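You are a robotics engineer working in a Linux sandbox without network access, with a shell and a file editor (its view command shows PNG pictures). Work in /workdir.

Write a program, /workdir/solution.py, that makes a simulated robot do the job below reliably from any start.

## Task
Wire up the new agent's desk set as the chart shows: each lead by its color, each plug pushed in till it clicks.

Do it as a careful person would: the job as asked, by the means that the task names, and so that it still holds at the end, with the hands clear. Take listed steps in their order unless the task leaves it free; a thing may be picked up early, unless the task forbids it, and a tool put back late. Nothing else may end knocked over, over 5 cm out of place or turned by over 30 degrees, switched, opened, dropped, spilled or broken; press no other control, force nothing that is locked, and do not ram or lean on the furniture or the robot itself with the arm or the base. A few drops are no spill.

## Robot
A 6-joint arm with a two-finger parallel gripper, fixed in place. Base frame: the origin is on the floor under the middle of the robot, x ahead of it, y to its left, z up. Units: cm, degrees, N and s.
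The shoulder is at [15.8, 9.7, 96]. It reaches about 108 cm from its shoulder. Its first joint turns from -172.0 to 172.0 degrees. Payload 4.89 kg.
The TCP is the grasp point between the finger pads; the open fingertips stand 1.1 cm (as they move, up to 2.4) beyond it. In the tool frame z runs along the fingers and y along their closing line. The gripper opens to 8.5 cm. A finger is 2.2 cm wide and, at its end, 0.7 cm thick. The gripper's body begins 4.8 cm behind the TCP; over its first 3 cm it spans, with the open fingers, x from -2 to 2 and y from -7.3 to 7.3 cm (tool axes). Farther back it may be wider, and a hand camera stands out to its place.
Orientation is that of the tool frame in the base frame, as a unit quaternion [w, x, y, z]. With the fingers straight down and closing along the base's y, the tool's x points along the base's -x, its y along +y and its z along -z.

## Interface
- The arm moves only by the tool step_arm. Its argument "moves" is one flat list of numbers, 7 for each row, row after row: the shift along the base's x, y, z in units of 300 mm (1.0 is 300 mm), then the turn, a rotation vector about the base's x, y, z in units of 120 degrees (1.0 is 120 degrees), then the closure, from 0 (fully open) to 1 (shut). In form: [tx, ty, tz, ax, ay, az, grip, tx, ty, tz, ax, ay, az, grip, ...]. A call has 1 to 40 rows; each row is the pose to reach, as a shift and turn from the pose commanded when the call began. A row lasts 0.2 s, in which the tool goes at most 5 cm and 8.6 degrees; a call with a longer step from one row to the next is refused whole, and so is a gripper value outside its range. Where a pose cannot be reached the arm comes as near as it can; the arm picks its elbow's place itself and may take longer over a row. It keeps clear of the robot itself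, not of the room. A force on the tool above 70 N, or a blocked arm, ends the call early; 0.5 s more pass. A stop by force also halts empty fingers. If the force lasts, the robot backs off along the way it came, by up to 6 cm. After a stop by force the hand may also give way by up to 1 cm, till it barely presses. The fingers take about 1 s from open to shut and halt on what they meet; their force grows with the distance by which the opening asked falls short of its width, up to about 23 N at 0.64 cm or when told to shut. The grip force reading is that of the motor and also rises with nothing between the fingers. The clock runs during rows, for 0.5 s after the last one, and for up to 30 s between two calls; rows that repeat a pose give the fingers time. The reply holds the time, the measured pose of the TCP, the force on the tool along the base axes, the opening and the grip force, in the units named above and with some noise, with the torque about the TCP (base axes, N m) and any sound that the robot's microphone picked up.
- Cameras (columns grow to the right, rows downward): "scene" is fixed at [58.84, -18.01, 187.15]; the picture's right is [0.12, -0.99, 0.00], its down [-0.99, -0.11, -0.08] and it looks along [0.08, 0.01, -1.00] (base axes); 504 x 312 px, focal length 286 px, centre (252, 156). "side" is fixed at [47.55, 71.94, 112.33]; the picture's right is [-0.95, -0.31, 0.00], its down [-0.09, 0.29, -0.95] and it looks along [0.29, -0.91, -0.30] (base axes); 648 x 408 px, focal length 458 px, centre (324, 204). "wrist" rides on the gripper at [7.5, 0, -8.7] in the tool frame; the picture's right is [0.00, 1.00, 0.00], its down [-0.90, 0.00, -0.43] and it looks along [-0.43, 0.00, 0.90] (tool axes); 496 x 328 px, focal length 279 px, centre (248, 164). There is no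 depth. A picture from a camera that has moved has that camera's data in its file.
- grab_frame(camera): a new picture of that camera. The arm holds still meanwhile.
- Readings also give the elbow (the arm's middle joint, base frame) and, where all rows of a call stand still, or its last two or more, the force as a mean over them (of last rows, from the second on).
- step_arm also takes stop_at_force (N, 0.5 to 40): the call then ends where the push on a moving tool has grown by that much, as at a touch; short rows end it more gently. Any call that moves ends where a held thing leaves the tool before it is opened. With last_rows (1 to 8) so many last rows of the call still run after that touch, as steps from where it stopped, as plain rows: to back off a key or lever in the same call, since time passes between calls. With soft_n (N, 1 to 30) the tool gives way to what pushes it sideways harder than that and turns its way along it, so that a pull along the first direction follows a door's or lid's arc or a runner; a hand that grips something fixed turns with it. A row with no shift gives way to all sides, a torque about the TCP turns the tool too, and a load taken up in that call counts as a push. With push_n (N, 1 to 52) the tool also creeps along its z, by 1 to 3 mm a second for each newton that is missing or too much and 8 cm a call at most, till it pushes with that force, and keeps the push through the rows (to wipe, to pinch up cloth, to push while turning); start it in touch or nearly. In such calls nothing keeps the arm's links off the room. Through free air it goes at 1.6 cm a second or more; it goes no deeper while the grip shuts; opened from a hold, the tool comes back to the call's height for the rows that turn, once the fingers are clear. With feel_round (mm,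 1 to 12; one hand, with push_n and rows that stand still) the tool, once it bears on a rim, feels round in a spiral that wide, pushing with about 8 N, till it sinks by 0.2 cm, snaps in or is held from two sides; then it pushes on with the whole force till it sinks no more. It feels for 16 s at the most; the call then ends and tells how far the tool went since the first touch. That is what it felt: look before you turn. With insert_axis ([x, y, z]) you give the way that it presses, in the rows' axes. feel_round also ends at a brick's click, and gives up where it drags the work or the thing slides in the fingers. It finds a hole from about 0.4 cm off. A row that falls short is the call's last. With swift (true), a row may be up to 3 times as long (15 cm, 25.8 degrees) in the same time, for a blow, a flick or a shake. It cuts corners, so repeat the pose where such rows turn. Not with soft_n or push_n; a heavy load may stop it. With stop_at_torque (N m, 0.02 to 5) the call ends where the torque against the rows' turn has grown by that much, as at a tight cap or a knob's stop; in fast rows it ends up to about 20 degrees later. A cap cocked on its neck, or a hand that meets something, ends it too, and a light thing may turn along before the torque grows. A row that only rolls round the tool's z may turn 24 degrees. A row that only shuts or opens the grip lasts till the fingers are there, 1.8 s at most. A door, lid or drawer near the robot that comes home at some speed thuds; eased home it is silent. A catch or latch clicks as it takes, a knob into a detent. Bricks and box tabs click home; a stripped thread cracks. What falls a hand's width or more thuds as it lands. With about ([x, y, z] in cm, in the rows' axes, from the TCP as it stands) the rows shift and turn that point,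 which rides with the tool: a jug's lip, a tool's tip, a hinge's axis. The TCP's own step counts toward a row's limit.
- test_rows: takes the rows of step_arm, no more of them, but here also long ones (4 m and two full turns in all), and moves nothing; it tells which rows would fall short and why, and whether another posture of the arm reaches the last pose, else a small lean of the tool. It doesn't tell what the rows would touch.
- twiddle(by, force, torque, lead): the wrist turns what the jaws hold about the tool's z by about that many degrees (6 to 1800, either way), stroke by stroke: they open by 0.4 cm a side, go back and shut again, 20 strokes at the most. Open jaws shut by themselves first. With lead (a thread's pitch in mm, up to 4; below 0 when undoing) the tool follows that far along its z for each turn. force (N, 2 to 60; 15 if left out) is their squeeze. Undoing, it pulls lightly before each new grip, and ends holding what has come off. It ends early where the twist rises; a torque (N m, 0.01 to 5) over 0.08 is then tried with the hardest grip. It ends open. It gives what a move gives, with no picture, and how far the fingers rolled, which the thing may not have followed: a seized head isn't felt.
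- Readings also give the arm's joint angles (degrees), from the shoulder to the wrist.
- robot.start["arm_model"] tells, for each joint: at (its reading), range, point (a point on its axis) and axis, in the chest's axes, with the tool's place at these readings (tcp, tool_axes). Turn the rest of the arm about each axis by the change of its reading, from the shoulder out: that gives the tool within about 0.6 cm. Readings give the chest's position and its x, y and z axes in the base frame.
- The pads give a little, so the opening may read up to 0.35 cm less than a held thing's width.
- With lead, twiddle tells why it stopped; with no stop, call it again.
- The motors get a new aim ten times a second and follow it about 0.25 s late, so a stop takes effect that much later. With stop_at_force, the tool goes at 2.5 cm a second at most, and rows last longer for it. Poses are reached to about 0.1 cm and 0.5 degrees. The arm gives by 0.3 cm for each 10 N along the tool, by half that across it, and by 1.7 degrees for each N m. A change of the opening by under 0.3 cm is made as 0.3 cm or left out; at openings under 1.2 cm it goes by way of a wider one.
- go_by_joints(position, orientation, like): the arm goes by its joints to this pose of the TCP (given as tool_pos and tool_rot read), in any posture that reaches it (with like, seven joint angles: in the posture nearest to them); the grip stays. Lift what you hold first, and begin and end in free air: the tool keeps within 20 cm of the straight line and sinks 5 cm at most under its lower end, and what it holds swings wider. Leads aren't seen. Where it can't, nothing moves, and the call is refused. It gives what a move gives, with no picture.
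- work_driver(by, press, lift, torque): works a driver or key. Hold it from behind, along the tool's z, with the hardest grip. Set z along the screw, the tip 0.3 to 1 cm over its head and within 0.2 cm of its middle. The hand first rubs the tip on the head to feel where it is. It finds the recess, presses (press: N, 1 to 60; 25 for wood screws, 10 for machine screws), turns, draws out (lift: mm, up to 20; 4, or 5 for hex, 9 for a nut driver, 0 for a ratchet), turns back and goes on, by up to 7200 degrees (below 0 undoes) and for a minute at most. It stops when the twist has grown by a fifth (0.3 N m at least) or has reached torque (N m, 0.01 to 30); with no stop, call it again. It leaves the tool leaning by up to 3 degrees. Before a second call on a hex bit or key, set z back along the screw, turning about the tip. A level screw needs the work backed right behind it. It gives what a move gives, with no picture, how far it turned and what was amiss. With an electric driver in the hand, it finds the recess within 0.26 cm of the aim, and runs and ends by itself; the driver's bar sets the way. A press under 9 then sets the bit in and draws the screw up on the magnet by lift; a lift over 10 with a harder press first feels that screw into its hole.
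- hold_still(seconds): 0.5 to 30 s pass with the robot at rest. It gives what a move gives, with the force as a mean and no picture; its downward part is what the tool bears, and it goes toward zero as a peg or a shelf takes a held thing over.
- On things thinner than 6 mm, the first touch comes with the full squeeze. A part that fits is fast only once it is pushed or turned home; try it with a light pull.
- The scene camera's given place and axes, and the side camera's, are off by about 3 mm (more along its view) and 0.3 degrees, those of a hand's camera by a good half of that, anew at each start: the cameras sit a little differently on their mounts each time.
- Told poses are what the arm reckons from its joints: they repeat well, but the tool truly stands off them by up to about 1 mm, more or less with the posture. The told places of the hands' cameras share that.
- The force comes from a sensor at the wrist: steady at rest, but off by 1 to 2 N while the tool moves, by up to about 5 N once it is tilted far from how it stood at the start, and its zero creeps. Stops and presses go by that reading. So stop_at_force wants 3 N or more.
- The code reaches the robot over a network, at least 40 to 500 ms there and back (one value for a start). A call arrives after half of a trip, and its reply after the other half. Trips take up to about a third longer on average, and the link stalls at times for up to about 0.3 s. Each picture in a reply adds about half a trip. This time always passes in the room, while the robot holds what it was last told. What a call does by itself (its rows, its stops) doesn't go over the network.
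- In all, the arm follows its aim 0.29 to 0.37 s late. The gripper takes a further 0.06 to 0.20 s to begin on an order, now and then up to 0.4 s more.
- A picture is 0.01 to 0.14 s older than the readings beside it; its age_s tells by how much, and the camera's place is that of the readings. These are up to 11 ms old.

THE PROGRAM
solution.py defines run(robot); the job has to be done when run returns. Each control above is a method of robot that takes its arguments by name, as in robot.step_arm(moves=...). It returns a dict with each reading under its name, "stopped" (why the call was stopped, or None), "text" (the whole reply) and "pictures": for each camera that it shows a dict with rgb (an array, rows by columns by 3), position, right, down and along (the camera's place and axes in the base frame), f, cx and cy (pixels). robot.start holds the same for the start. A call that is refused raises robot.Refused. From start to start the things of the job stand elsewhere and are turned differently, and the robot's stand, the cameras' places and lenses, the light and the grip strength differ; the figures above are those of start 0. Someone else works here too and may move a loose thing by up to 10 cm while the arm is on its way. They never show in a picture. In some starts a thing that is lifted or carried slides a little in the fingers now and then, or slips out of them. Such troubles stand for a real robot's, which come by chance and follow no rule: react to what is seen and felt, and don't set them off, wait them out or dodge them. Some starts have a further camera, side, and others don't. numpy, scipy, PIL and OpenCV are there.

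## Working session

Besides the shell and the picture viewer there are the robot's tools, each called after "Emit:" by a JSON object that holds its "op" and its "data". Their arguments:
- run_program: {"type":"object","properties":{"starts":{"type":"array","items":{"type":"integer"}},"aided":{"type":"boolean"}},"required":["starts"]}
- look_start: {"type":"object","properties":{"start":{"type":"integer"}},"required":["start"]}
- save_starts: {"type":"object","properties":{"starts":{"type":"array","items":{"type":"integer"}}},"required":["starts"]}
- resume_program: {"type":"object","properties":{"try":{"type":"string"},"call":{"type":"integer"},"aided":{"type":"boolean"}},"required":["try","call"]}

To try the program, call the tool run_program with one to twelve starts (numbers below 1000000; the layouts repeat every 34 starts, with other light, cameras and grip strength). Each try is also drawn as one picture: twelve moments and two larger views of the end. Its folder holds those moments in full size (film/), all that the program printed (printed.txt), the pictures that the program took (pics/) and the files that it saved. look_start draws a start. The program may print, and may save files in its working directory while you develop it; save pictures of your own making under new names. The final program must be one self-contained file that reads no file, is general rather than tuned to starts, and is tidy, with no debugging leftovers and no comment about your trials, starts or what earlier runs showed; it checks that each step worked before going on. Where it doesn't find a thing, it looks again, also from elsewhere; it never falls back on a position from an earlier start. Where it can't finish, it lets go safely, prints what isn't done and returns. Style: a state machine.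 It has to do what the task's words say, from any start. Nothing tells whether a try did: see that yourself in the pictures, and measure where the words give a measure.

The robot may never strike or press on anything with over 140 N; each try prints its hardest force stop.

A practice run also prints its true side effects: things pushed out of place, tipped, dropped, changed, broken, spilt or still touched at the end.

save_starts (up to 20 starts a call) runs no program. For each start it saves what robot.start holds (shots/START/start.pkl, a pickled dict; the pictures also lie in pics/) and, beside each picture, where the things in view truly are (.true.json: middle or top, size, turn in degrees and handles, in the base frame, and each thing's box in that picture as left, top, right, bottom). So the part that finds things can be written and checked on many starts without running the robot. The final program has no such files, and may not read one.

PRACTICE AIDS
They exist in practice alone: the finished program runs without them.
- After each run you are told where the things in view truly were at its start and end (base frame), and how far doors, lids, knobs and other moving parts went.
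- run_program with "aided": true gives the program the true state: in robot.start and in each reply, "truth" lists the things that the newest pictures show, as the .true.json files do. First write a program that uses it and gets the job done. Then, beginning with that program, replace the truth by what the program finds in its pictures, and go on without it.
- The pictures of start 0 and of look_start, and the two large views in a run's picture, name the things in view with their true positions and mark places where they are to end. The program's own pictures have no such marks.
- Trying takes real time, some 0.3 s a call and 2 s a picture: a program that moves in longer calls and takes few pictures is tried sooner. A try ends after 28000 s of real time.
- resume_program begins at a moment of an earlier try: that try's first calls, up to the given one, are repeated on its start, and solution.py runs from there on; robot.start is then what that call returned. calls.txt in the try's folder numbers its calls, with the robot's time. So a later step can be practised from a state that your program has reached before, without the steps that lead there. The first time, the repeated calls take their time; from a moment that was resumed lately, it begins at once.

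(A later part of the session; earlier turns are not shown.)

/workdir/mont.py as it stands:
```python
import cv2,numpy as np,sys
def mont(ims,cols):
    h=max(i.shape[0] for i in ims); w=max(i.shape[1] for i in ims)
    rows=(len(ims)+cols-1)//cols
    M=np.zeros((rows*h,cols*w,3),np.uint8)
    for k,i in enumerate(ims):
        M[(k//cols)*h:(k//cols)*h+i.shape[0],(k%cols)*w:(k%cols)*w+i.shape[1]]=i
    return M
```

```bash
cd /workdir; ls; wc -l src/*.py; cat src/e_job.py
```

```text
base.py
carry.pkl
cl.py
colstat.py
dbg.py
ed.py
endv.py
final_016.py
geo.py
good_009.py
ir.py
lg.sh
mk.sh
mont.py
orv.py
ov.py
pics
pm.py
pp.py
pv.py
pw.py
r2.py
r3.py
r4.py
raw.sh
reach.py
rs.py
runs
shots
sol.py
solution.py
src
src_008
src_009
src_010
src_013
src_015
start0
t1.py
t10.py
t11.py
t12.py
t13.py
t2.py
t3.py
t4.py
t5.py
t6.py
t7.py
t8.py
t9.py
up.py
v
  290 src/a_model.py
  357 src/b_see.py
  194 src/c_plan.py
   77 src/d_arm.py
  483 src/e_job.py
 1401 total


# ---------------------------------------------------------------- the job

Sighting = namedtuple("Sighting", "plug table")

FIRST_LOOKS = [Pose(44.0, -20.0, 110.0, 0.0, 28.0), Pose(36.0, -28.0, 114.0, -8.0, 28.0),
               Pose(44.0, -5.0, 114.0, -10.0, 25.0), Pose(44.0, -35.0, 114.0, 10.0, 25.0),
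               Pose(44.0, 10.0, 114.0, 15.0, 25.0)]
CHART_LOOKS = [Pose(-22.0, 0.0, 32.0, 0.0, 52.0), Pose(-16.0, -5.0, 30.0, 0.0, 52.0),
               Pose(-20.0, 12.0, 32.0, -10.0, 50.0), Pose(-20.0, -15.0, 32.0, 10.0, 50.0),
               Pose(-28.0, 0.0, 36.0, 0.0, 48.0)]
PORT_LOOKS = [Pose(-10.0, y, 11.0, 0.0, 27.0) for y in (37.0, 22.0, 4.0, -14.0, -30.0)]
TABLE_LOOKS = [Pose(-19.0, y, 24.0) for y in (30.0, 2.0, -26.0)]
FURTHER_LOOKS = [Pose(-14.0, y, 16.0, yaw, 12.0)
                 for y, yaw in ((42.0, -25.0), (16.0, 25.0), (-12.0, -25.0), (-34.0, -15.0))]
PARKED = Pose(-24.0, 0.0, 30.0)
PORT_OFFSETS = [(0.0, 0.0), (0.0, -0.2), (0.0, 0.2), (0.0, -0.4), (0.0, 0.4), (0.18, 0.0), (-0.18, 0.0), (0.0, -0.6),
                (0.0, -0.8), (0.0, 0.6)]
LOOK_OPENING, ARM_STIFFNESS = 4.0, 38.0
MOST_TRIES, MOST_PULLS, MOST_REGRIPS = 10, 2, 2


def best_sightings(sightings, wanted):
    """The best sighting of each plug, and no more of a colour than are wanted."""
    rated = {plug._replace(fit=plug.fit - 0.004 * abs(plug.y - table.view.position[1])): table
             for plug, table in sightings}
    plugs = distinct(rated)
    return [Sighting(plug, rated[plug]) for colour, count in wanted.items()
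            for plug in [plug for plug in plugs if plug.colour == colour][:count]]


class Wiring:
    """The job as a state machine: each state is a method that returns the next one, or None at the end."""

    def __init__(self, robot):
        self.arm = Arm(robot)
        self.colours = {}  # the chart's colour for each port
        self.pitches = {}  # for each port, the least pitch of the hand at which the arm reaches it well
        self.plugged = {}  # for each port whose plug is in, how many sounds had been heard by then
        self.checked = set()
        self.tries, self.pulls = dict.fromkeys(HUES, 0), dict.fromkeys(HUES, 0)
        self.regrips = dict.fromkeys(PORTS, 0)
        self.loose, self.failed_grips, self.lead, self.hook = [], [], [], []
        self.plug = self.port = self.table = self.grip = self.seat = None
        self.offsets, self.slide, self.free_force, self.sounds_before = [], 0.0, 0.0, 0
        self.caught, self.empty_surveys = False, 0

    def run(self):
        state = self.locate_set
        while state:
            try:
                state = state()
            except self.arm.robot.Refused as refusal:
                print(f"The robot refused a call: {refusal}")
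                state = self.park if self.colours and state != self.park else self.report

    # ------------------------------------------------------------ helpers

    def ports_of(self, colour):
        return [port for port in PORTS if self.colours[port] == colour]

    def open_ports(self, colour):
        return [port for port in self.ports_of(colour) if port not in self.plugged]

    def others(self, plug):
        return [other for other, _ in self.loose
                if other.colour != plug.colour or np.linalg.norm(other.place - plug.place) > 2.0]

    def grips(self, plug, table, port):
        """The ways to take a plug, the best first; those like a failed one, or too flat for the port, come later."""
        def cost(grip):
            alike = [old for old in self.failed_grips if old.on_cord == grip.on_cord
                     and np.linalg.norm(old.pose.position - grip.pose.position) < 1.5]
            return grip.cost + 4.0 * len(alike) + 3.5 * (not grip.on_cord and grip.pose.pitch < self.pitches[port])

        grips = [grip._replace(cost=cost(grip)) for ways in (body_grips, cord_grips)
                 for grip in ways(plug, table, self.others(plug), self.plugged)]
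        return sorted(grips, key=lambda grip: grip.cost)

    def is_caught(self, ends):
        """Whether a loose lead meets a plugged-in cord that is too far from its own ports to stay hooked on."""
        plugs = [plug for plug, _ in ends]
        middle = {colour: np.mean([port.y for port in self.ports_of(colour)]) for colour in HUES}
        far = [other for other in HUES
               if not self.open_ports(other) and abs(middle[other] - middle[plugs[0].colour]) > 23.0]
        return any(table.cords_meet(plugs, other) for _, table in ends for other in far)

    def least_pitch(self, port):
        reached = (pitch for pitch in PITCHES if self.arm.reaches(pose_at_port(port, pitch).moved(ahead=2.0)))
        return next(reached, PITCHES[-1])

    def can_seat(self, grip):
        """Whether the arm could push the chosen plug home with this grip."""
        return self.arm.reaches(seating_pose(grip.pose, self.plug, self.port).moved(ahead=0.8))

    def near_look(self, plug):
        """A pose from which the camera sees a plug and its cord from near, from behind if there is room."""
        for share in (1.0, 0.5, 0.0):
            for pitch in PITCHES:
                pose = hand_over(Frame(plug.frame.origin, share * plug.yaw), CARRYING - 0.5, pitch, 0.5)
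                if hand_is_clear(pose, LOOK_OPENING, self.plugged) and self.arm.reaches(pose):
                    return pose
        return self.within_reach(pose._replace(x=min(pose.x, -6.0)))

    def travel(self, goal, opening):
        """Go to a pose with the empty hand, by way of a height that clears the leads."""
        here = self.arm.pose
        path = [here._replace(x=min(here.x, -8.0), z=max(here.z, 10.0))] if here.z < 9.9 or here.x > -7.9 else []
        if abs(goal.yaw) > 30.0 or goal.z < 9.9:
            path.append(goal._replace(x=min(goal.x, -8.0), z=max(goal.z, 10.0)))
        return self.arm.move(*path, goal, opening=opening)

    def within_reach(self, pose):
        """A pose for looking, drawn back from the devices till the arm reaches it."""
        for back in (0.0, 3.0, 6.0, 10.0):
            nearer = pose._replace(x=pose.x - back, y=pose.y - back * np.sign(pose.y), pitch=pose.pitch + back)
            if self.arm.reaches(nearer):
                break
        return nearer

    def lower(self, pose):
        """Bring the fingers down to a pose, the last part slowly and ready to stop at a touch."""
        if self.arm.move(pose.moved(up=1.3), hold=0, stop_at_force=5.0):
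            self.arm.move(pose, step=0.2, stop_at_force=4.0)

    def lower_to_table(self, pose):
        """Bring the fingertips down till they skim the table; tells whether they got there."""
        self.lower(pose.moved(up=-0.5))
        if self.arm.pose.z - pose.z > 0.1:
            return False
        return self.arm.move(self.arm.pose.moved(up=0.12), hold=0)

    def holding(self):
        if self.grip.on_cord:
            return 0.12 < self.arm.width < CORD + 0.1
        return -0.16 < self.arm.width - self.port.kind.width < 0.08

    def let_go(self):
        self.arm.set_opening(max(self.grip.opening, self.arm.width + 0.8))
        self.arm.move(self.arm.pose.moved(up=CARRYING), hold=0)

    def carry_to(self, goal):
        """Back what is held out from under any cord, lift it and take it to a pose, turning it clear of the devices."""
        here = self.arm.pose
        height = self.grip.pose.z + CARRYING
        backed = here.moved(ahead=-float(np.clip(self.plug.x - REARMOST, 0.0, 2.0)), up=0.7)
        path = [backed] if here.z < height - 4.0 and hand_is_clear(backed, 2.0, self.plugged) else [here]
        here, back = path[0], -7.0 - 4.0 * min(abs(here.yaw) / 60.0, 1.0)
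        path += [here._replace(x=min(here.x, max(here.x - 1.0, back)), z=max(here.z, height - 2.0)),
                 here._replace(x=min(here.x, back), z=height), goal._replace(x=min(goal.x, -7.0), z=height)]
        self.checked.clear()
        return self.arm.move(*path, goal, stop_at_force=7.0) and self.holding()

    def clicked(self):
        """Whether the plug in hand has clicked, and not come free again since."""
        words = [sound.word for sound in self.arm.sounds[self.sounds_before:] if sound.word in ("snap", "click", "pop")]
        return bool(words) and words[-1] != "pop"

    def push(self):
        """The force with which the hand pushes the plug now."""
        if self.arm.reading["stopped"]:
            self.arm.rest()
        return self.free_force - self.arm.force[0]

    # ------------------------------------------------------------ states: finding the way about

    def locate_set(self):
        pictures = [self.arm.robot.start["pictures"]["wrist"]]
        for pose in FIRST_LOOKS:
            self.arm.move(pose, opening=FULL_OPENING)
            pictures.append(self.arm.picture())
            self.arm.mount = measure_mount([View(picture) for picture in pictures])
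            score, desk = find_desk_set(View(pictures[-1], self.arm.mount))
            if score > 0.5:
                self.arm.frame = desk
                return self.read_chart
        print("The desk set was not found.")
        return self.report

    def read_chart(self):
        for pose in CHART_LOOKS:
            self.arm.move(pose)
            wiring = read_chart(self.arm.view())
            if wiring:
                self.colours = dict(zip(PORTS, wiring))
                return self.sight_ports
        print("The chart could not be read.")
        return self.park

    def sight_ports(self):
        pictures = []
        for back in (0.0, 4.0):
            for pose in PORT_LOOKS:
                self.arm.move(self.within_reach(pose.moved(ahead=-back, up=back / 2)))
                pictures.append(self.arm.picture())
            desk, ports, error = refine_desk_set(pictures, self.arm.mount, self.arm.frame)
            if len(ports) >= 9 and error < 1.0:
                self.arm.frame = desk
                self.pitches = {port: self.least_pitch(port) for port in PORTS}
                return self.survey
        print("The ports could not be made out.")
        return self.park

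    def survey(self):
        wanted = {colour: len(self.open_ports(colour)) for colour in HUES}
        if not any(wanted.values()):
            return self.check_ports
        likely = {min(TABLE_LOOKS, key=lambda pose: abs(pose.y - plug.y)) for plug, _ in self.loose} or TABLE_LOOKS
        looks = sorted(TABLE_LOOKS, key=lambda pose: (pose not in likely, abs(pose.y - self.arm.pose.y)))
        sightings = []
        for number, pose in enumerate(looks + FURTHER_LOOKS, 1):
            self.travel(self.within_reach(pose), FULL_OPENING)
            table = TableView(self.arm.view(), self.arm.width, self.plugged)
            sightings += [Sighting(plug, table) for colour in HUES for port in self.open_ports(colour)[:1]
                          for plug in table.plugs(colour, port.kind)]
            self.loose = best_sightings(sightings, wanted)
            if number >= len(likely) and sum(plug.fit > 0.55 for plug, _ in self.loose) == sum(wanted.values()):
                break
        return self.choose

    def choose(self):
        """Finish the lead that is begun, else begin one that lies on top and whose cord will hang over few others."""
        leads = {colour: [seen for seen in self.loose if seen.plug.colour == colour] for colour in HUES}
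        plugs = {colour: [plug for plug, _ in ends] for colour, ends in leads.items()}
        covered = {colour: any(crossings(*end, CORD_LENGTH / 2) for end in ends) for colour, ends in leads.items()}
        near = [colour for colour, pair in plugs.items()
                if len(pair) == 2 and np.mean([plug.x for plug in pair]) > BEHIND_LOOPS]
        hooks = {colour: hook_path(leads[colour]) if self.pulls[colour] < MOST_PULLS else [] for colour in near}
        hanging = [self.ports_of(colour) for colour in HUES if not self.open_ports(colour)]
        options = []
        for colour, ends in leads.items():
            if not ends or self.tries[colour] >= MOST_TRIES:
                continue
            begun = len(self.open_ports(colour)) == 1
            (plug, table), port = next_move(ends, self.open_ports(colour))
            caught = not begun and self.is_caught(ends)
            if caught:
                port = max(self.ports_of(colour), key=lambda port: abs(port.y - plug.y))
            grips = self.grips(plug, table, port)
            in_way = [other for other in near if other != colour and not (begun and covered[other])
                      and lies_in_loop(plugs[other], self.ports_of(colour))]
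            if hooks.get(colour) and (covered[colour] or not grips or grips[0].on_cord
                                      or any(lies_in_loop(plugs[colour], ports) for ports in hanging)):
                in_way.insert(0, colour)
            to_pull = [other for other in in_way if hooks[other]]
            if not grips and not to_pull:
                continue
            cost = 0.5 * self.tries[colour] + (grips[0].cost if grips else 0.0) + 0.02 * abs(plug.y - self.arm.pose.y)
            cost += -60.0 if begun else 20.0 * (len(ends) < 2) + covered[colour] * (5.0 if colour in to_pull else 25.0)
            cost += sum(trouble_of_pull(plugs[other], self.ports_of(other)) + 6.0 * (not hooks[other])
                        for other in in_way)
            options.append((cost, plug, port, caught, to_pull))
        if not options:
            self.empty_surveys += 1
            return self.survey if self.empty_surveys < 3 else self.check_ports
        _, self.plug, self.port, self.caught, to_pull = min(options, key=lambda option: option[0])
        if to_pull:
            self.lead, self.hook = leads[to_pull[0]], hooks[to_pull[0]]
            return self.make_room
        return self.inspect

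    def make_room(self):
        """Draw a loose lead away from the devices, with the shut fingers as a hook in its loop."""
        self.pulls[self.lead[0].plug.colour] += 1
        path = [hand_over(frame, SKIMMING, 2.0) for frame in self.hook]
        while path and not self.arm.reaches(path[-1]):
            path.pop()
        if not path or not way_down_is_clear(path[0], 0.0, self.plugged):
            return self.choose
        self.travel(path[0].moved(up=CARRYING), 0.0)
        if self.lower_to_table(path[0]):
            self.arm.move(*(pose._replace(z=self.arm.pose.z) for pose in path[1:]), stop_at_force=7.0)
        self.arm.move(self.arm.pose.moved(ahead=0.6, up=0.8), self.arm.pose.moved(ahead=0.6, up=CARRYING), hold=0)
        return self.survey

    # ------------------------------------------------------------ states: one plug

    def inspect(self):
        """Look at the chosen plug from near, and settle how to take it."""
        self.tries[self.plug.colour] += 1
        for _ in range(3):
            expected = self.plug
            self.travel(self.near_look(expected), LOOK_OPENING)
            self.table = TableView(self.arm.view(), self.arm.width, self.plugged)
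            found = self.table.plugs(expected.colour, expected.kind)
            near = [plug for plug in found if np.linalg.norm(plug.place - expected.place) < 3.0]
            if not near:
                return self.survey
            self.plug = max(near, key=lambda plug: plug.fit - 0.1 * np.linalg.norm(plug.place - expected.place))
            shift, twist = np.linalg.norm(self.plug.place - expected.place), abs(wrap(self.plug.yaw - expected.yaw))
            if shift < 1.2 and twist < 25.0:
                break
        for grip in self.grips(self.plug, self.table, self.port):
            to_lay_down = grip.on_cord or grip.pose.pitch < self.pitches[self.port]
            if self.arm.reaches(grip.pose) and (to_lay_down or self.can_seat(grip)):
                self.grip = grip
                return self.grasp
        return self.survey

    def grasp(self):
        grip, arm = self.grip, self.arm
        arm.move(grip.pose.moved(up=4.0), opening=grip.opening)
        if grip.on_cord:
            down = self.lower_to_table(grip.pose)
        else:
            self.lower(grip.pose)
            down = arm.pose.z - fingertip_drop(grip.pose.pitch) < HIGH_GRIP + 0.15
        if down:
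            height = arm.pose.z
            if not grip.on_cord:
                arm.set_opening(self.plug.kind.width - 0.2)  # lightly at first: the fingers ride up on a tilted plug
            if grip.on_cord or arm.width < self.plug.kind.width + 0.2:
                arm.set_opening(0.0)
            if self.holding() and arm.pose.z < height + 0.15:
                self.grip = grip._replace(pose=arm.pose)
                if grip.on_cord:
                    return self.draw_out
                x, y, _ = arm.pose.moved(ahead=(self.plug.place - arm.pose[:2]) @ heading(arm.pose.yaw)[:2]).position
                self.plug = self.plug._replace(x=x, y=y, yaw=arm.pose.yaw)
                if grip.pose.pitch < self.pitches[self.port]:
                    return self.lay_down
                return self.unthread if self.caught else self.carry
        print(f"The grip on the {self.plug.colour} lead did not hold; trying anew.")
        self.failed_grips.append(grip)
        self.let_go()
        return self.survey

    def draw_out(self):
        """Draw a plug back by its cord, from under or beside whatever is in the way."""
        here = self.arm.pose
        inward = heading(here.yaw)[0]
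        room = (self.plug.x - REARMOST if inward > 0.0 else -here.x - 10.0) / max(abs(inward), 0.1)
        way = max(crossings(self.plug, self.table, NEAR_PLUG), default=0.0) + 5.0
        self.arm.move(here.moved(ahead=-np.clip(room, 0.0, way), up=0.8), stop_at_force=6.0)
        return self.lay_down if self.holding() else self.recover

    def unthread(self):
        """Lift the lead till it hangs free of the other cords, and lay it out straight on the way to its port."""
        arm, side = self.arm, np.sign(self.port.y - self.plug.y)
        end = Pose(REARMOST - 1.0, self.port.y, self.grip.pose.z + CARRYING, 90.0 * side, self.grip.pose.pitch)
        tops = [end.moved(ahead=-CORD_LENGTH - 4.0, up=up) for up in (46.0, 42.0, 38.0, 34.0)]
        top = next((pose for pose in tops if arm.reaches(pose)), tops[-1])
        self.carry_to(arm.pose._replace(x=min(arm.pose.x, -12.0), z=end.z + 4.0))
        if self.holding() and arm.move(top, stop_at_force=5.0):
            arm.move(tops[-1], end, stop_at_force=5.0)
        return self.carry if self.holding() else self.recover

    def carry(self):
        """Take the plug before its port and see that it still sits in the fingers as it was taken."""
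        self.seat = seating_pose(self.grip.pose, self.plug, self.port)
        front = self.seat.moved(ahead=-self.plug.kind.tip - 0.8)
        arrived = self.carry_to(front)
        if not self.holding():
            return self.recover
        view, here = self.arm.view(), self.arm.pose
        self.table = TableView(view, self.arm.width, self.plugged)
        middle = here.position + here.axes @ self.seat.axes.T @ (seated_middle(self.port) - self.seat.position)
        self.slide, left, _ = rear_offset(view, self.plug.colour, self.table.white, self.port.kind, middle, here.yaw)
        if not arrived or abs(self.slide) > 0.7:
            return self.lay_down
        self.seat = self.seat.moved(left=port_aside(view, self.port) - float(np.clip(left, -0.1, 0.1)))
        self.offsets, self.regrips[self.port] = list(PORT_OFFSETS), 0
        return self.find_hole

    def find_hole(self):
        """Enter the port gently; where the tip meets the rim, draw back and try a little aside."""
        arm = self.arm
        touch = self.seat.moved(ahead=SEATED_GAP - self.port.kind.tip)
        while self.offsets:
            start = touch.moved(-0.5 - max(self.slide, 0.0), *self.offsets.pop(0))
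            for _ in range(3):
                if np.any(np.abs(arm.pose.position - start.position) > (0.15, 0.05, 0.06)):
                    arm.move(start, stop_at_force=8.0)
            self.free_force, self.sounds_before = arm.force[0], len(arm.sounds)
            went_in = arm.move(arm.pose._replace(x=touch.x + 0.7), step=0.13, hold=2, stop_at_force=13.0)
            if not self.holding():
                return self.recover
            if went_in or self.clicked() or arm.pose.x - touch.x > 0.2:
                return self.press_home
            arm.move(arm.pose._replace(x=start.x), hold=0)
        return self.lay_down

    def press_home(self):
        """Push harder by steps till the plug clicks."""
        arm, was_home = self.arm, self.port in self.plugged
        for force in (17.0, 22.0) + (28.0, 33.0)[:0 if was_home else self.regrips[self.port]]:
            if self.clicked():
                break
            more = max(force - self.push(), 2.0)
            way = max(self.seat.x - arm.pose.x, 0.0) + more / ARM_STIFFNESS
            arm.move(arm.pose.moved(ahead=way), step=0.13, hold=2, stop_at_force=more + 2.0)
        excess = self.push() - 4.0
        if excess > 1.0:
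            arm.move(arm.pose.moved(ahead=-excess / ARM_STIFFNESS), hold=0)
        if self.clicked() or was_home:
            return self.release
        self.slide = arm.pose.x - self.seat.x
        if self.regrips[self.port] < MOST_REGRIPS and self.slide > 0.55 - self.port.kind.tip:
            return self.regrip
        arm.move(arm.pose._replace(x=self.seat.x - self.port.kind.tip - 0.5), step=0.15, stop_at_force=25.0)
        if not self.holding():
            return self.recover
        return self.lay_down if self.regrips[self.port] else self.find_hole

    def regrip(self):
        """Take a plug anew where it stands in its port, squarely and by the whole of its sides."""
        print(f"The plug in the {self.port.name} port is not surely home; pressing it again.")
        arm, opening = self.arm, self.port.kind.width + 2.0
        self.regrips[self.port] += 1
        self.seat = pose_at_port(self.port, self.pitches[self.port])
        pose = self.seat.moved(ahead=float(np.clip(self.slide, -0.9, 0.0)))
        arm.set_opening(opening)
        arm.move(pose, step=0.5, stop_at_force=5.0)
        self.free_force = arm.force[0]
        arm.set_opening(0.0)
        self.plug = plug_in(self.port, self.colours[self.port])
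        self.grip = Grip(hand_over(self.plug.frame, LOW_GRIP, pose.pitch, -0.15), opening, False, 0.0)
        if self.holding():
            return self.press_home
        self.plugged.pop(self.port, None)
        return self.recover

    def release(self):
        self.plugged[self.port] = len(self.arm.sounds)
        self.arm.set_opening(self.port.kind.width + 1.1)
        self.arm.move(self.arm.pose.moved(ahead=-0.4, up=2.0), self.arm.pose.moved(ahead=-3.0, up=5.0), hold=0)
        self.loose = [seen for seen in self.loose if seen.plug in self.others(self.plug)]
        self.tries[self.plug.colour] = 0
        return self.survey

    def lay_down(self):
        """Lay the held plug on a clear spot, pointing at the devices, to take it anew."""
        spot = clear_spot(self.arm.pose, self.plug.colour, self.table, self.port, self.others(self.plug), self.plugged)
        pose = carried_along(self.grip.pose, self.plug.frame, spot)
        if self.carry_to(pose.moved(up=3.0)):
            self.lower(pose.moved(up=0.05))
        elif self.holding():
            self.lower(self.arm.pose._replace(z=pose.z + 0.05))
        self.let_go()
        return self.survey

    def recover(self):
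        """The plug has left the fingers: open them and look for it."""
        print(f"The {self.plug.colour} lead has slipped out of the fingers; looking for it.")
        self.let_go()
        return self.survey

    # ------------------------------------------------------------ states: the end

    def check_ports(self):
        """Look at each plug from near, and press home again any that a cord may have tugged."""
        arm = self.arm
        while unchecked := [port for port in self.plugged if port not in self.checked]:
            self.port = port = min(unchecked, key=lambda port: abs(port.y - arm.pose.y))
            pose = pose_at_port(port, self.pitches[port])
            arm.move(pose.moved(ahead=-0.5, up=2.2 + pose.pitch / 10.0), opening=LOOK_OPENING)
            view = arm.view()
            white = TableView(view, arm.width, self.plugged).white
            self.slide, left, fit = rear_offset(view, self.colours[port], white, port.kind, seated_middle(port))
            popped = any(word == "pop" and abs(y - port.y) < 30.0 for word, y in arm.sounds[self.plugged[port]:])
            askew = abs(left) > 0.1 + 0.05 * self.regrips[port]
            if (popped or askew or self.slide < -0.15 or fit < 0.8) and self.regrips[port] <= MOST_REGRIPS:
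                self.sounds_before = len(arm.sounds)
                return self.regrip
            self.checked.add(port)
        return self.park

    def park(self):
        self.travel(PARKED, FULL_OPENING)
        return self.report

    def report(self):
        for port in PORTS:
            if port not in self.plugged:
                print(f"Not done: the {port.name} port has no plug in it.")
        if len(self.plugged) == len(PORTS):
            print("All twelve plugs have clicked home.")
        return None


def run(robot):
    Wiring(robot).run()
```

```bash
cd /workdir; cat t13.py; cat t12.py; cat t11.py
```

```text
from t12 import *
def front_offset(view, colour, white, kind, frame, mode):
    xs=np.arange(-1.5,1.5,0.03)
    pts=frame.to_base(flat_grid(BODY/2+xs, np.linspace(-0.3,0.3,9)*kind.width, kind.height/2-0.04))
    share=view.sample(shaded_share(view.rgb,white,colour),pts).mean(axis=1)
    hue,strength,ratio=tints(view.rgb,white)
    chroma=view.sample((strength*ratio.max(axis=2)*np.cos(np.radians(hue-HUES[colour]))).astype(np.float32),pts).mean(axis=1)
    drop=-ndimage.gaussian_filter1d(chroma,2.0,order=1)
    if mode==0:
        i=np.argmax(np.cumsum(share-0.25)); near=abs(xs-xs[i])<0.25
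        return xs[np.argmax(drop*near)], share[max(i-15,0):i].mean()
    if mode==1:
        i=np.argmax(np.cumsum(share-0.25)); return xs[i], share[max(i-15,0):i].mean()
    if mode==2:
        ahead=ndimage.maximum_filter1d(chroma,15,origin=-7)
        sc=drop/(ndimage.gaussian_filter1d(abs(chroma),4.0)+0.03); i=np.argmax(sc); near=abs(xs-xs[i])<0.2
        return xs[np.argmax(drop*near)], share[max(i-15,0):i].mean()
R=[]
for o in D:
    view,colour,white,kind,middle,yaw=setup(o); fr=Frame(middle,yaw)
    o['f']=[front_offset(view,colour,white,kind,fr,m) for m in range(3)]; o['c']=colour
np.set_printoptions(precision=2,suppress=True,linewidth=150)
good=[o for o in D if o['ok'] and not o['regrip'] and o['entries']==1 and o['seat'][4]<20]
for m in range(3):
    for c in HUES:
        d=np.array([float(o['rear'][0])-o['f'][m][0] for o in good if o['c']==c]); f=np.array([o['f'][m][0] for o in good if o['c']==c])
        print(m,c,len(d),np.percentile(d,[0,3,25,50,75,97,100]),np.percentile(f,[0,3,50,97,100]))
for o in D:
    if not any(o is g for g in good) and o['run'][9:]!='643962' or (o['run'][9:]=='643962' and o['k'] in (34,39,44)): print(o['run'][9:],o['k'],o['c'][:3],'p%.0f'%o['seat'][4],'rear',o['rear'][0],'front',np.array([f[0] for f in o['f']]),'dz %.2f'%o['dz'],o['entries'],o['regrip'])
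import pickle,sys,numpy as np,cv2,random
from sol import *
from mont import mont
D=pickle.load(open('carry.pkl','rb')); COL=dict(zip([p.name for p in PORTS],'red red green green blue yellow blue yellow purple orange purple orange'.split()))
def setup(o):
    e=o['e']; port=[p for p in PORTS if p.name==o['port']][0]; view=View(e['pic'],e['mount'],Frame(*e['frame'])); here=Pose(*e['pose']); seat=Pose(*o['seat'])
    middle=here.position+here.axes@seat.axes.T@(seated_middle(port)-seat.position)
    if 'white' not in o: o['white']=TableView(view,e['width'],[p for p in PORTS if p.name in e['plugged']]).white
    return view,COL[port.name],o['white'],port.kind,middle,here.yaw
if __name__=='__main__':
    for o in D: setup(o)
    pickle.dump(D,open('carry.pkl','wb'))
    random.seed(1)
    sel=[o for o in D if (o['run'][9:],o['k']) in [('643962',39),('643962',44),('89',61),('504411',88),('519813',63),('87',37),('110',25),('56239',53)]]+random.sample(D,12)
    ims=[]
    for o in sel:
        view,colour,white,kind,middle,yaw=setup(o); patch=Patch(view,middle,2.6); frame=Frame(middle,yaw)
        im=np.dstack([patch.cut(view.rgb[...,c]) for c in (2,1,0)]); im=(255*(im/255)**.55).astype(np.uint8)
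        m=patch.fill(*(frame.to_base(p) for p in plug_parts(kind)[:2])); own=(patch.cut(shaded_share(view.rgb,white,colour))>0.5).astype(np.uint8)
        cv2.drawContours(im,cv2.findContours(m,0,1)[0],-1,(255,255,255),1); cv2.drawContours(im,cv2.findContours(own,1,1)[0],-1,(255,255,0),1)
        w=im.shape[1]; im=cv2.resize(im[::-1,::-1][:,int(w*.22):int(w*.78)],(140,250)); cv2.putText(im,'%s#%d %s'%(o['run'][9:],o['k'],o['rear'][0]),(2,244),0,.4,(255,255,255),1); ims.append(im)
    cv2.imwrite('v/a.png',mont(ims,10))
"""collect carry pictures with what followed"""
import glob,pickle,re,sys,numpy as np,sol
from sol import *
out=[]
for d in sorted(glob.glob('runs/01[4568]_start*')):
    log=pickle.load(open(d+'/log.pkl','rb')); txt=[l for l in open(d+'/printed.txt').read().split('\n') if l.strip()]
    port=None
    for i,l in enumerate(txt):
        m=re.search(r'inspect .*-> (.*) grip',l)
        if m: port=[p for p in PORTS if p.name==m.group(1)][0]
        m=re.match(r'\d+ #(\d+) carry .*seat \((.*)\)',l)
        if m and txt[i-1].strip().startswith('rear'):
            k=int(m.group(1)); seat=Pose(*map(float,m.group(2).split())); e=log[k-1]
            rest=[]
            for l2 in txt[i+1:]:
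                if ' survey ' in l2: break
                rest.append(l2)
            calls=[re.match(r'\s+call \((.*?)\) F \((.*?)\) w \S+ (\S+)',x) for x in rest]; calls=[c for c in calls if c]
            ent=[c for c in calls if c.group(3)=='13.0']
            dz=np.nan
            if ent:
                p=list(map(float,ent[0].group(1).split())); F=list(map(float,ent[0].group(2).split())); dz=p[2]-seat.z+(F[2]-0.5)/76
            out.append(dict(run=d[5:],k=k,e=e,port=port.name,seat=tuple(seat),dz=dz,entries=len(ent),regrip=sum(' regrip ' in x for x in rest),ok=any(' release ' in x for x in rest),rear=txt[i-1].split()[2:4]))
pickle.dump(out,open('carry.pkl','wb')); print(len(out))
for o in out:
    if o['regrip'] or o['entries']!=1 or not o['ok'] or abs(float(o['rear'][0]))>0.25: print(o['run'],o['k'],o['port'],'pitch %.0f'%o['seat'][4],'rear',o['rear'][0],'dz %.2f'%o['dz'],'entries',o['entries'],'regrip',o['regrip'],o['ok'])
r=np.array([float(o['rear'][0]) for o in out]); dz=np.array([o['dz'] for o in out]); print(np.percentile(r,[1,5,25,50,75,95,99]), np.nanpercentile(dz,[1,5,25,50,75,95,99]))
```

```bash
cd /workdir; cat src/a_model.py
```

```text
"""Wire up the desk set as its chart shows, with the wrist camera, the force sensor and the microphone.

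Units are cm, degrees and N. The "desk frame" has its origin on the table under the outlet's port,
x into the devices, y to the left along the row of ports and z up.
"""
from collections import namedtuple

import cv2
import numpy as np
from scipy import ndimage, optimize
from scipy.spatial.transform import Rotation

# ---------------------------------------------------------------- the shapes of the things

Kind = namedtuple("Kind", "width height tip hole")
AUDIO = Kind(1.1, 1.1, 1.5, (0.5, 0.5))
NETWORK = Kind(1.5, 1.3, 1.4, (1.3, 0.95))
USB = Kind(1.7, 1.0, 1.0, (1.3, 0.55))
BODY, RELIEF, CORD, CORD_LENGTH = 2.6, 1.0, 0.4, 33.0

Port = namedtuple("Port", "name y kind")
PORTS = [Port("recorder AUDIO", 42.0, AUDIO), Port("headset amp REC", 34.2, AUDIO),
         Port("headset amp PHONE", 28.8, AUDIO), Port("phone AMP", 21.0, AUDIO),
         Port("phone NET", 15.0, NETWORK), Port("phone PC", 9.0, NETWORK),
         Port("outlet DATA", 0.0, NETWORK), Port("computer LAN", -8.5, NETWORK),
         Port("computer USB 1", -14.5, USB), Port("computer USB 2", -20.5, USB),
         Port("light USB", -28.3, USB), Port("reader USB", -36.7, USB)]
PORT_HEIGHT, BEZEL, SEATED_GAP = 3.3, 0.32, 0.2

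Device = namedtuple("Device", "y width shade title_width")
DEVICES = [Device(42.0, 7.8, 0.38, 6.6), Device(31.5, 11.0, 0.17, 7.7), Device(15.0, 19.6, 0.17, 4.3),
           Device(0.0, 8.0, 0.85, 4.9), Device(-14.5, 18.4, 0.17, 7.0), Device(-28.3, 6.6, 0.17, 3.7),
           Device(-36.7, 7.8, 0.8, 5.2)]
DEVICE_FOOT, DEVICE_TOP = 0.7, 7.6
TABLE_FRONT, TABLE_RIGHT, TABLE_LEFT = -32.0, -55.0, 59.0

HUES = {"red": 4.0, "orange": 27.0, "yellow": 52.0, "green": 132.0, "blue": 213.0, "purple": 275.0}

CAMERA_AT = np.array([7.5, 0.0, -8.83])
CAMERA_AXES = np.array([[0.0, 1.0, 0.0], [-0.9027, 0.0, -0.4302], [-0.4302, 0.0, 0.9027]])
FULL_OPENING = 8.5
PAD_EDGES = [((1.30, -2.2), (1.22, 0.2)), ((0.6, 0.99), (-0.6, 1.05)), ((-1.18, 0.5), (-1.18, -0.9))]


def turn(yaw):
    return Rotation.from_euler("z", yaw, degrees=True).as_matrix()


def heading(yaw):
    return turn(yaw)[:, 0]


def wrap(angle):
    return (angle + 180.0) % 360.0 - 180.0


class Pose(namedtuple("Pose", "x y z yaw pitch roll", defaults=[0.0, 0.0, 0.0])):
    """A pose of the hand: fingers down and leaning forward by pitch, the camera behind them."""
    DOWN = np.diag([-1.0, 1.0, -1.0])

    @classmethod
    def of(cls, position, axes):
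        yaw, roll, lean = Rotation.from_matrix(axes @ cls.DOWN).as_euler("ZXY", degrees=True)
        return cls(*position, yaw, -lean, roll)

    @property
    def position(self):
        return np.array(self[:3], float)

    @property
    def axes(self):
        return Rotation.from_euler("ZXY", [self.yaw, self.roll, -self.pitch], degrees=True).as_matrix() @ self.DOWN

    def moved(self, ahead=0.0, left=0.0, up=0.0):
        return Pose(*(self.position + turn(self.yaw) @ (ahead, left, up)), *self[3:])


class Frame:
    """An upright frame within the robot's base frame."""

    def __init__(self, origin=(0.0, 0.0, 0.0), yaw=0.0):
        self.origin, self.yaw, self.axes = np.array(origin, float), yaw, turn(yaw)

    def to_base(self, points):
        return np.asarray(points, float) @ self.axes.T + self.origin

    def from_base(self, points):
        return (np.asarray(points, float) - self.origin) @ self.axes


class View:
    """A wrist picture whose camera is placed in a given frame."""

    def __init__(self, picture, mount=(0.0, 0.0, 0.0), frame=None):
        frame = frame or Frame()
        axes = np.array([picture["right"], picture["down"], picture["along"]], float)
        self.position = frame.from_base(np.array(picture["position"], float) + np.asarray(mount) @ axes)
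        self.axes = axes @ frame.axes
        self.rgb = np.asarray(picture["rgb"], np.uint8)
        self.grey = self.rgb.astype(np.float32).mean(axis=2)
        self.focal = float(picture["f"])
        self.centre = np.array([picture["cx"], picture["cy"]], float) - 0.5
        self.mount = np.asarray(mount, float)

    def pixel(self, in_camera):
        return self.centre + self.focal * in_camera[..., :2] / np.maximum(in_camera[..., 2:], 0.5)

    def project(self, points):
        return self.pixel((np.asarray(points, float) - self.position) @ self.axes.T)

    def project_tool(self, points):
        return self.pixel((np.asarray(points, float) - CAMERA_AT) @ CAMERA_AXES.T - self.mount)

    def rays(self, pixels):
        flat = (np.asarray(pixels, float) - self.centre) / self.focal
        return flat @ self.axes[:2] + self.axes[2]

    def sample(self, image, points, outside=0.0):
        """The image's values at a grid of points."""
        at = self.project(points).astype(np.float32)
        return cv2.remap(image, at[..., 0], at[..., 1], cv2.INTER_LINEAR,
                         borderMode=cv2.BORDER_CONSTANT, borderValue=(outside,) * 4)


def values_at(image, pixels):
    return ndimage.map_coordinates(image, [pixels[..., 1], pixels[..., 0]], order=1, mode="nearest")


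def peak(scores):
    """The highest score, with its row and column to a fraction of a cell."""
    row, column = np.unravel_index(np.argmax(scores), scores.shape)

    def fraction(line, i):
        if not 0 < i < len(line) - 1:
            return float(i)
        bend = line[i - 1] - 2.0 * line[i] + line[i + 1]
        return i + (0.5 * (line[i - 1] - line[i + 1]) / bend if bend < 0 else 0.0)

    return float(scores[row, column]), fraction(scores[:, column], row), fraction(scores[row], column)


# ---------------------------------------------------------------- the camera's mount and the desk set

def measure_mount(views):
    """How far the camera sits off its told place (camera axes), from the outlines of the open pads."""
    image = np.mean([np.log(view.rgb[..., 0] + 20.0) for view in views], axis=0)
    image = cv2.GaussianBlur(image, (0, 0), 0.8)
    view, points, outward = views[0], [], []
    for side in (-1.0, 1.0):
        y = side * FULL_OPENING / 2
        middle = view.project_tool([0.0, y, -0.5])
        for (x0, z0), (x1, z1) in PAD_EDGES:
            edge = np.linspace([x0, y, z0], [x1, y, z1], 14)
            first, last = view.project_tool(edge[[0, -1]])
            normal = np.array([last[1] - first[1], first[0] - last[0]]) / np.linalg.norm(last - first)
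            points.append((edge - CAMERA_AT) @ CAMERA_AXES.T)
            outward.append(np.tile(normal * np.sign(normal @ (first - middle)), (len(edge), 1)))
    points, outward = np.concatenate(points), np.concatenate(outward)

    def contrast(offsets):
        at = view.pixel(points - np.asarray(offsets)[..., None, :])
        step = values_at(image, at + outward) - values_at(image, at - outward)
        return np.tanh(1.5 * step).mean(axis=-1)

    span = np.arange(-0.6, 0.61, 0.05)
    grid = np.stack(np.meshgrid(span, span, span), axis=-1).reshape(-1, 3)
    start = grid[np.argmax(contrast(grid))]
    simplex = start + 0.03 * np.vstack([np.zeros(3), np.eye(3)])
    return optimize.minimize(lambda offset: -contrast(offset), start, method="Nelder-Mead",
                             options={"initial_simplex": simplex, "xatol": 2e-3}).x


def front_shades(y, z):
    """The expected brightness of the devices' fronts at the given places."""
    shades = np.full(np.broadcast(y, z).shape, 0.5, np.float32)
    for device in DEVICES:
        across = abs(y - device.y)
        shades[(across < device.width / 2 + 0.7) & (z > DEVICE_FOOT)] = device.shade
        shades[(across < device.title_width / 2) & (abs(z - 6.55) < 0.42)] = 0.5 * device.shade + 0.27
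    for port in PORTS:
        across, up = abs(y - port.y), abs(z - PORT_HEIGHT)
        label = (across < 1.3) & (abs(z - 4.9) < 0.42)
        shades[label] = 0.5 * shades[label] + 0.27
        if port.kind is AUDIO:
            beyond = np.hypot(across, up) - port.kind.hole[0] / 2
        else:
            beyond = np.maximum(across - port.kind.hole[0] / 2, up - port.kind.hole[1] / 2)
        shades[beyond < BEZEL] = 0.62
        shades[beyond < 0] = 0.12
    return shades


def front_pattern(ys, zs, blur):
    """front_shades on a grid, without jagged edges and blurred by so many cells."""
    cell = abs(ys[1] - ys[0])
    shifts = cell * np.array([-0.375, -0.125, 0.125, 0.375])
    shades = np.mean([front_shades(ys[None] + dy, zs[:, None] + dz) for dy in shifts for dz in shifts], axis=0)
    return cv2.GaussianBlur(shades, (0, 0), blur)


def upright_grid(ys, zs, x=0.0):
    y, z = np.meshgrid(ys, zs)
    return np.stack([np.full_like(y, x), y, z], axis=-1)


def find_desk_set(view):
    """Where the row of devices stands in a wide view: how well it fits, and its frame."""
    grey = np.log(cv2.GaussianBlur(view.grey, (0, 0), 0.7) + 15.0)
    left, top = 45.5, 7.4

    def detail(image, cell):
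        known, size = np.isfinite(image), (int(3.0 / cell) | 1,) * 2
        image = np.where(known, image - image[known].mean(), 0.0) if known.any() else np.zeros_like(image)
        around = cv2.blur(image, size) / np.maximum(cv2.blur(known.astype(np.float32), size), 0.01)
        return (image - 0.85 * around) * known

    def search(cell, yaws, distances, ys, zs):
        pattern = front_pattern(np.arange(left, -40.5, -cell), np.arange(top, -1.0, -cell), 0.25 / cell)
        pattern = detail(np.log(pattern + 0.06), cell)
        best = (-1.0, None, None)
        for yaw in yaws:
            plane = Frame(view.position, yaw).to_base(upright_grid(ys, zs))
            for distance in distances:
                seen = detail(view.sample(grey, plane + distance * heading(yaw), np.nan), cell)
                seen[::2, ::2] += 0.01
                scores = cv2.matchTemplate(seen, pattern, cv2.TM_CCOEFF_NORMED)
                score, row, column = peak(scores)
                if score > best[0]:
                    place = np.array([distance, ys[0] - cell * column - left, zs[0] - cell * row - top])
                    best = (score, place, yaw)
        return best

    ahead = np.degrees(np.arctan2(view.axes[2, 1], view.axes[2, 0]))
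    _, place, yaw = search(0.4, ahead + np.arange(-30.0, 31.0, 2.0), np.arange(26.0, 72.0, 1.0),
                           np.arange(80.0, -80.0, -0.4), np.arange(-20.0, -60.0, -0.4))
    for yaw_step, step in ((1.0, 0.5), (0.3, 0.15)):
        score, place, yaw = search(0.2, yaw + yaw_step * np.arange(-3, 4), place[0] + step * np.arange(-5, 6),
                                   np.arange(place[1] + 50.0, place[1] - 45.0, -0.2),
                                   np.arange(place[2] + 11.0, place[2] - 5.0, -0.2))
    return score, Frame(Frame(view.position, yaw).to_base(place), yaw)


def spot_port(view, port, reach):
    """The pixel of a port's middle in a view placed in the desk frame, or None where it isn't clear."""
    cell, half = 0.05, (1.5, 1.1)
    ys = port.y + np.arange(half[0] + reach, -half[0] - reach - 1e-6, -cell)
    zs = PORT_HEIGHT + np.arange(half[1] + reach, -half[1] - reach - 1e-6, -cell)
    seen = view.sample(view.grey, upright_grid(ys, zs), np.nan)
    if np.isnan(seen).any():
        return None
    margin = int(round(reach / cell))
    pattern = front_pattern(ys[margin:-margin], zs[margin:-margin], 1.6)
    score, row, column = peak(cv2.matchTemplate(seen, pattern, cv2.TM_CCOEFF_NORMED))
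    if score < 0.8:
        return None
    return view.project([0.0, port.y - cell * (column - margin), PORT_HEIGHT - cell * (row - margin)])


def port_aside(view, port):
    """How far a port stands to the left of its place, seen over the plug that is held before it; 0 if unclear."""
    cell, margin = 0.03, 12
    across, up = (round((size / 2 + 0.2) / cell) + margin for size in port.kind.hole)
    ys, zs = port.y - cell * np.arange(-across, across + 1), PORT_HEIGHT + cell * np.arange(up, -margin - 2, -1)
    pattern = front_pattern(ys, zs, 2.0)[margin:-margin, margin:-margin]
    seen = view.sample(view.grey, upright_grid(ys, zs))
    score, _, column = peak(cv2.matchTemplate(seen, pattern, cv2.TM_CCOEFF_NORMED))
    return -cell * (column - margin) if score > 0.7 else 0.0


def refine_desk_set(pictures, mount, desk):
    """Fit the desk frame to the ports in near views: the frame, the ports that agree and their error."""
    for reach in (1.2, 0.4):
        sightings = []
        for picture in pictures:
            in_desk, in_base = View(picture, mount, desk), View(picture, mount)
            spots = [(port, spot_port(in_desk, port, reach)) for port in PORTS]
            sightings += [(in_base, port, pixel) for port, pixel in spots if pixel is not None]
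        if len(sightings) < 8:
            return desk, set(), np.inf

        def misses(x):
            frame = Frame(x[:3], x[3])
            return np.concatenate([view.project(frame.to_base([0.0, port.y, PORT_HEIGHT])) - pixel
                                   for view, port, pixel in sightings])

        fit = optimize.least_squares(misses, np.append(desk.origin, desk.yaw), loss="soft_l1", f_scale=0.7)
        desk = Frame(fit.x[:3], fit.x[3])
    errors = np.linalg.norm(fit.fun.reshape(-1, 2), axis=1)
    agree = {port for (_, port, _), error in zip(sightings, errors) if error < 2.5}
    return desk, agree, float(np.median(errors))
```

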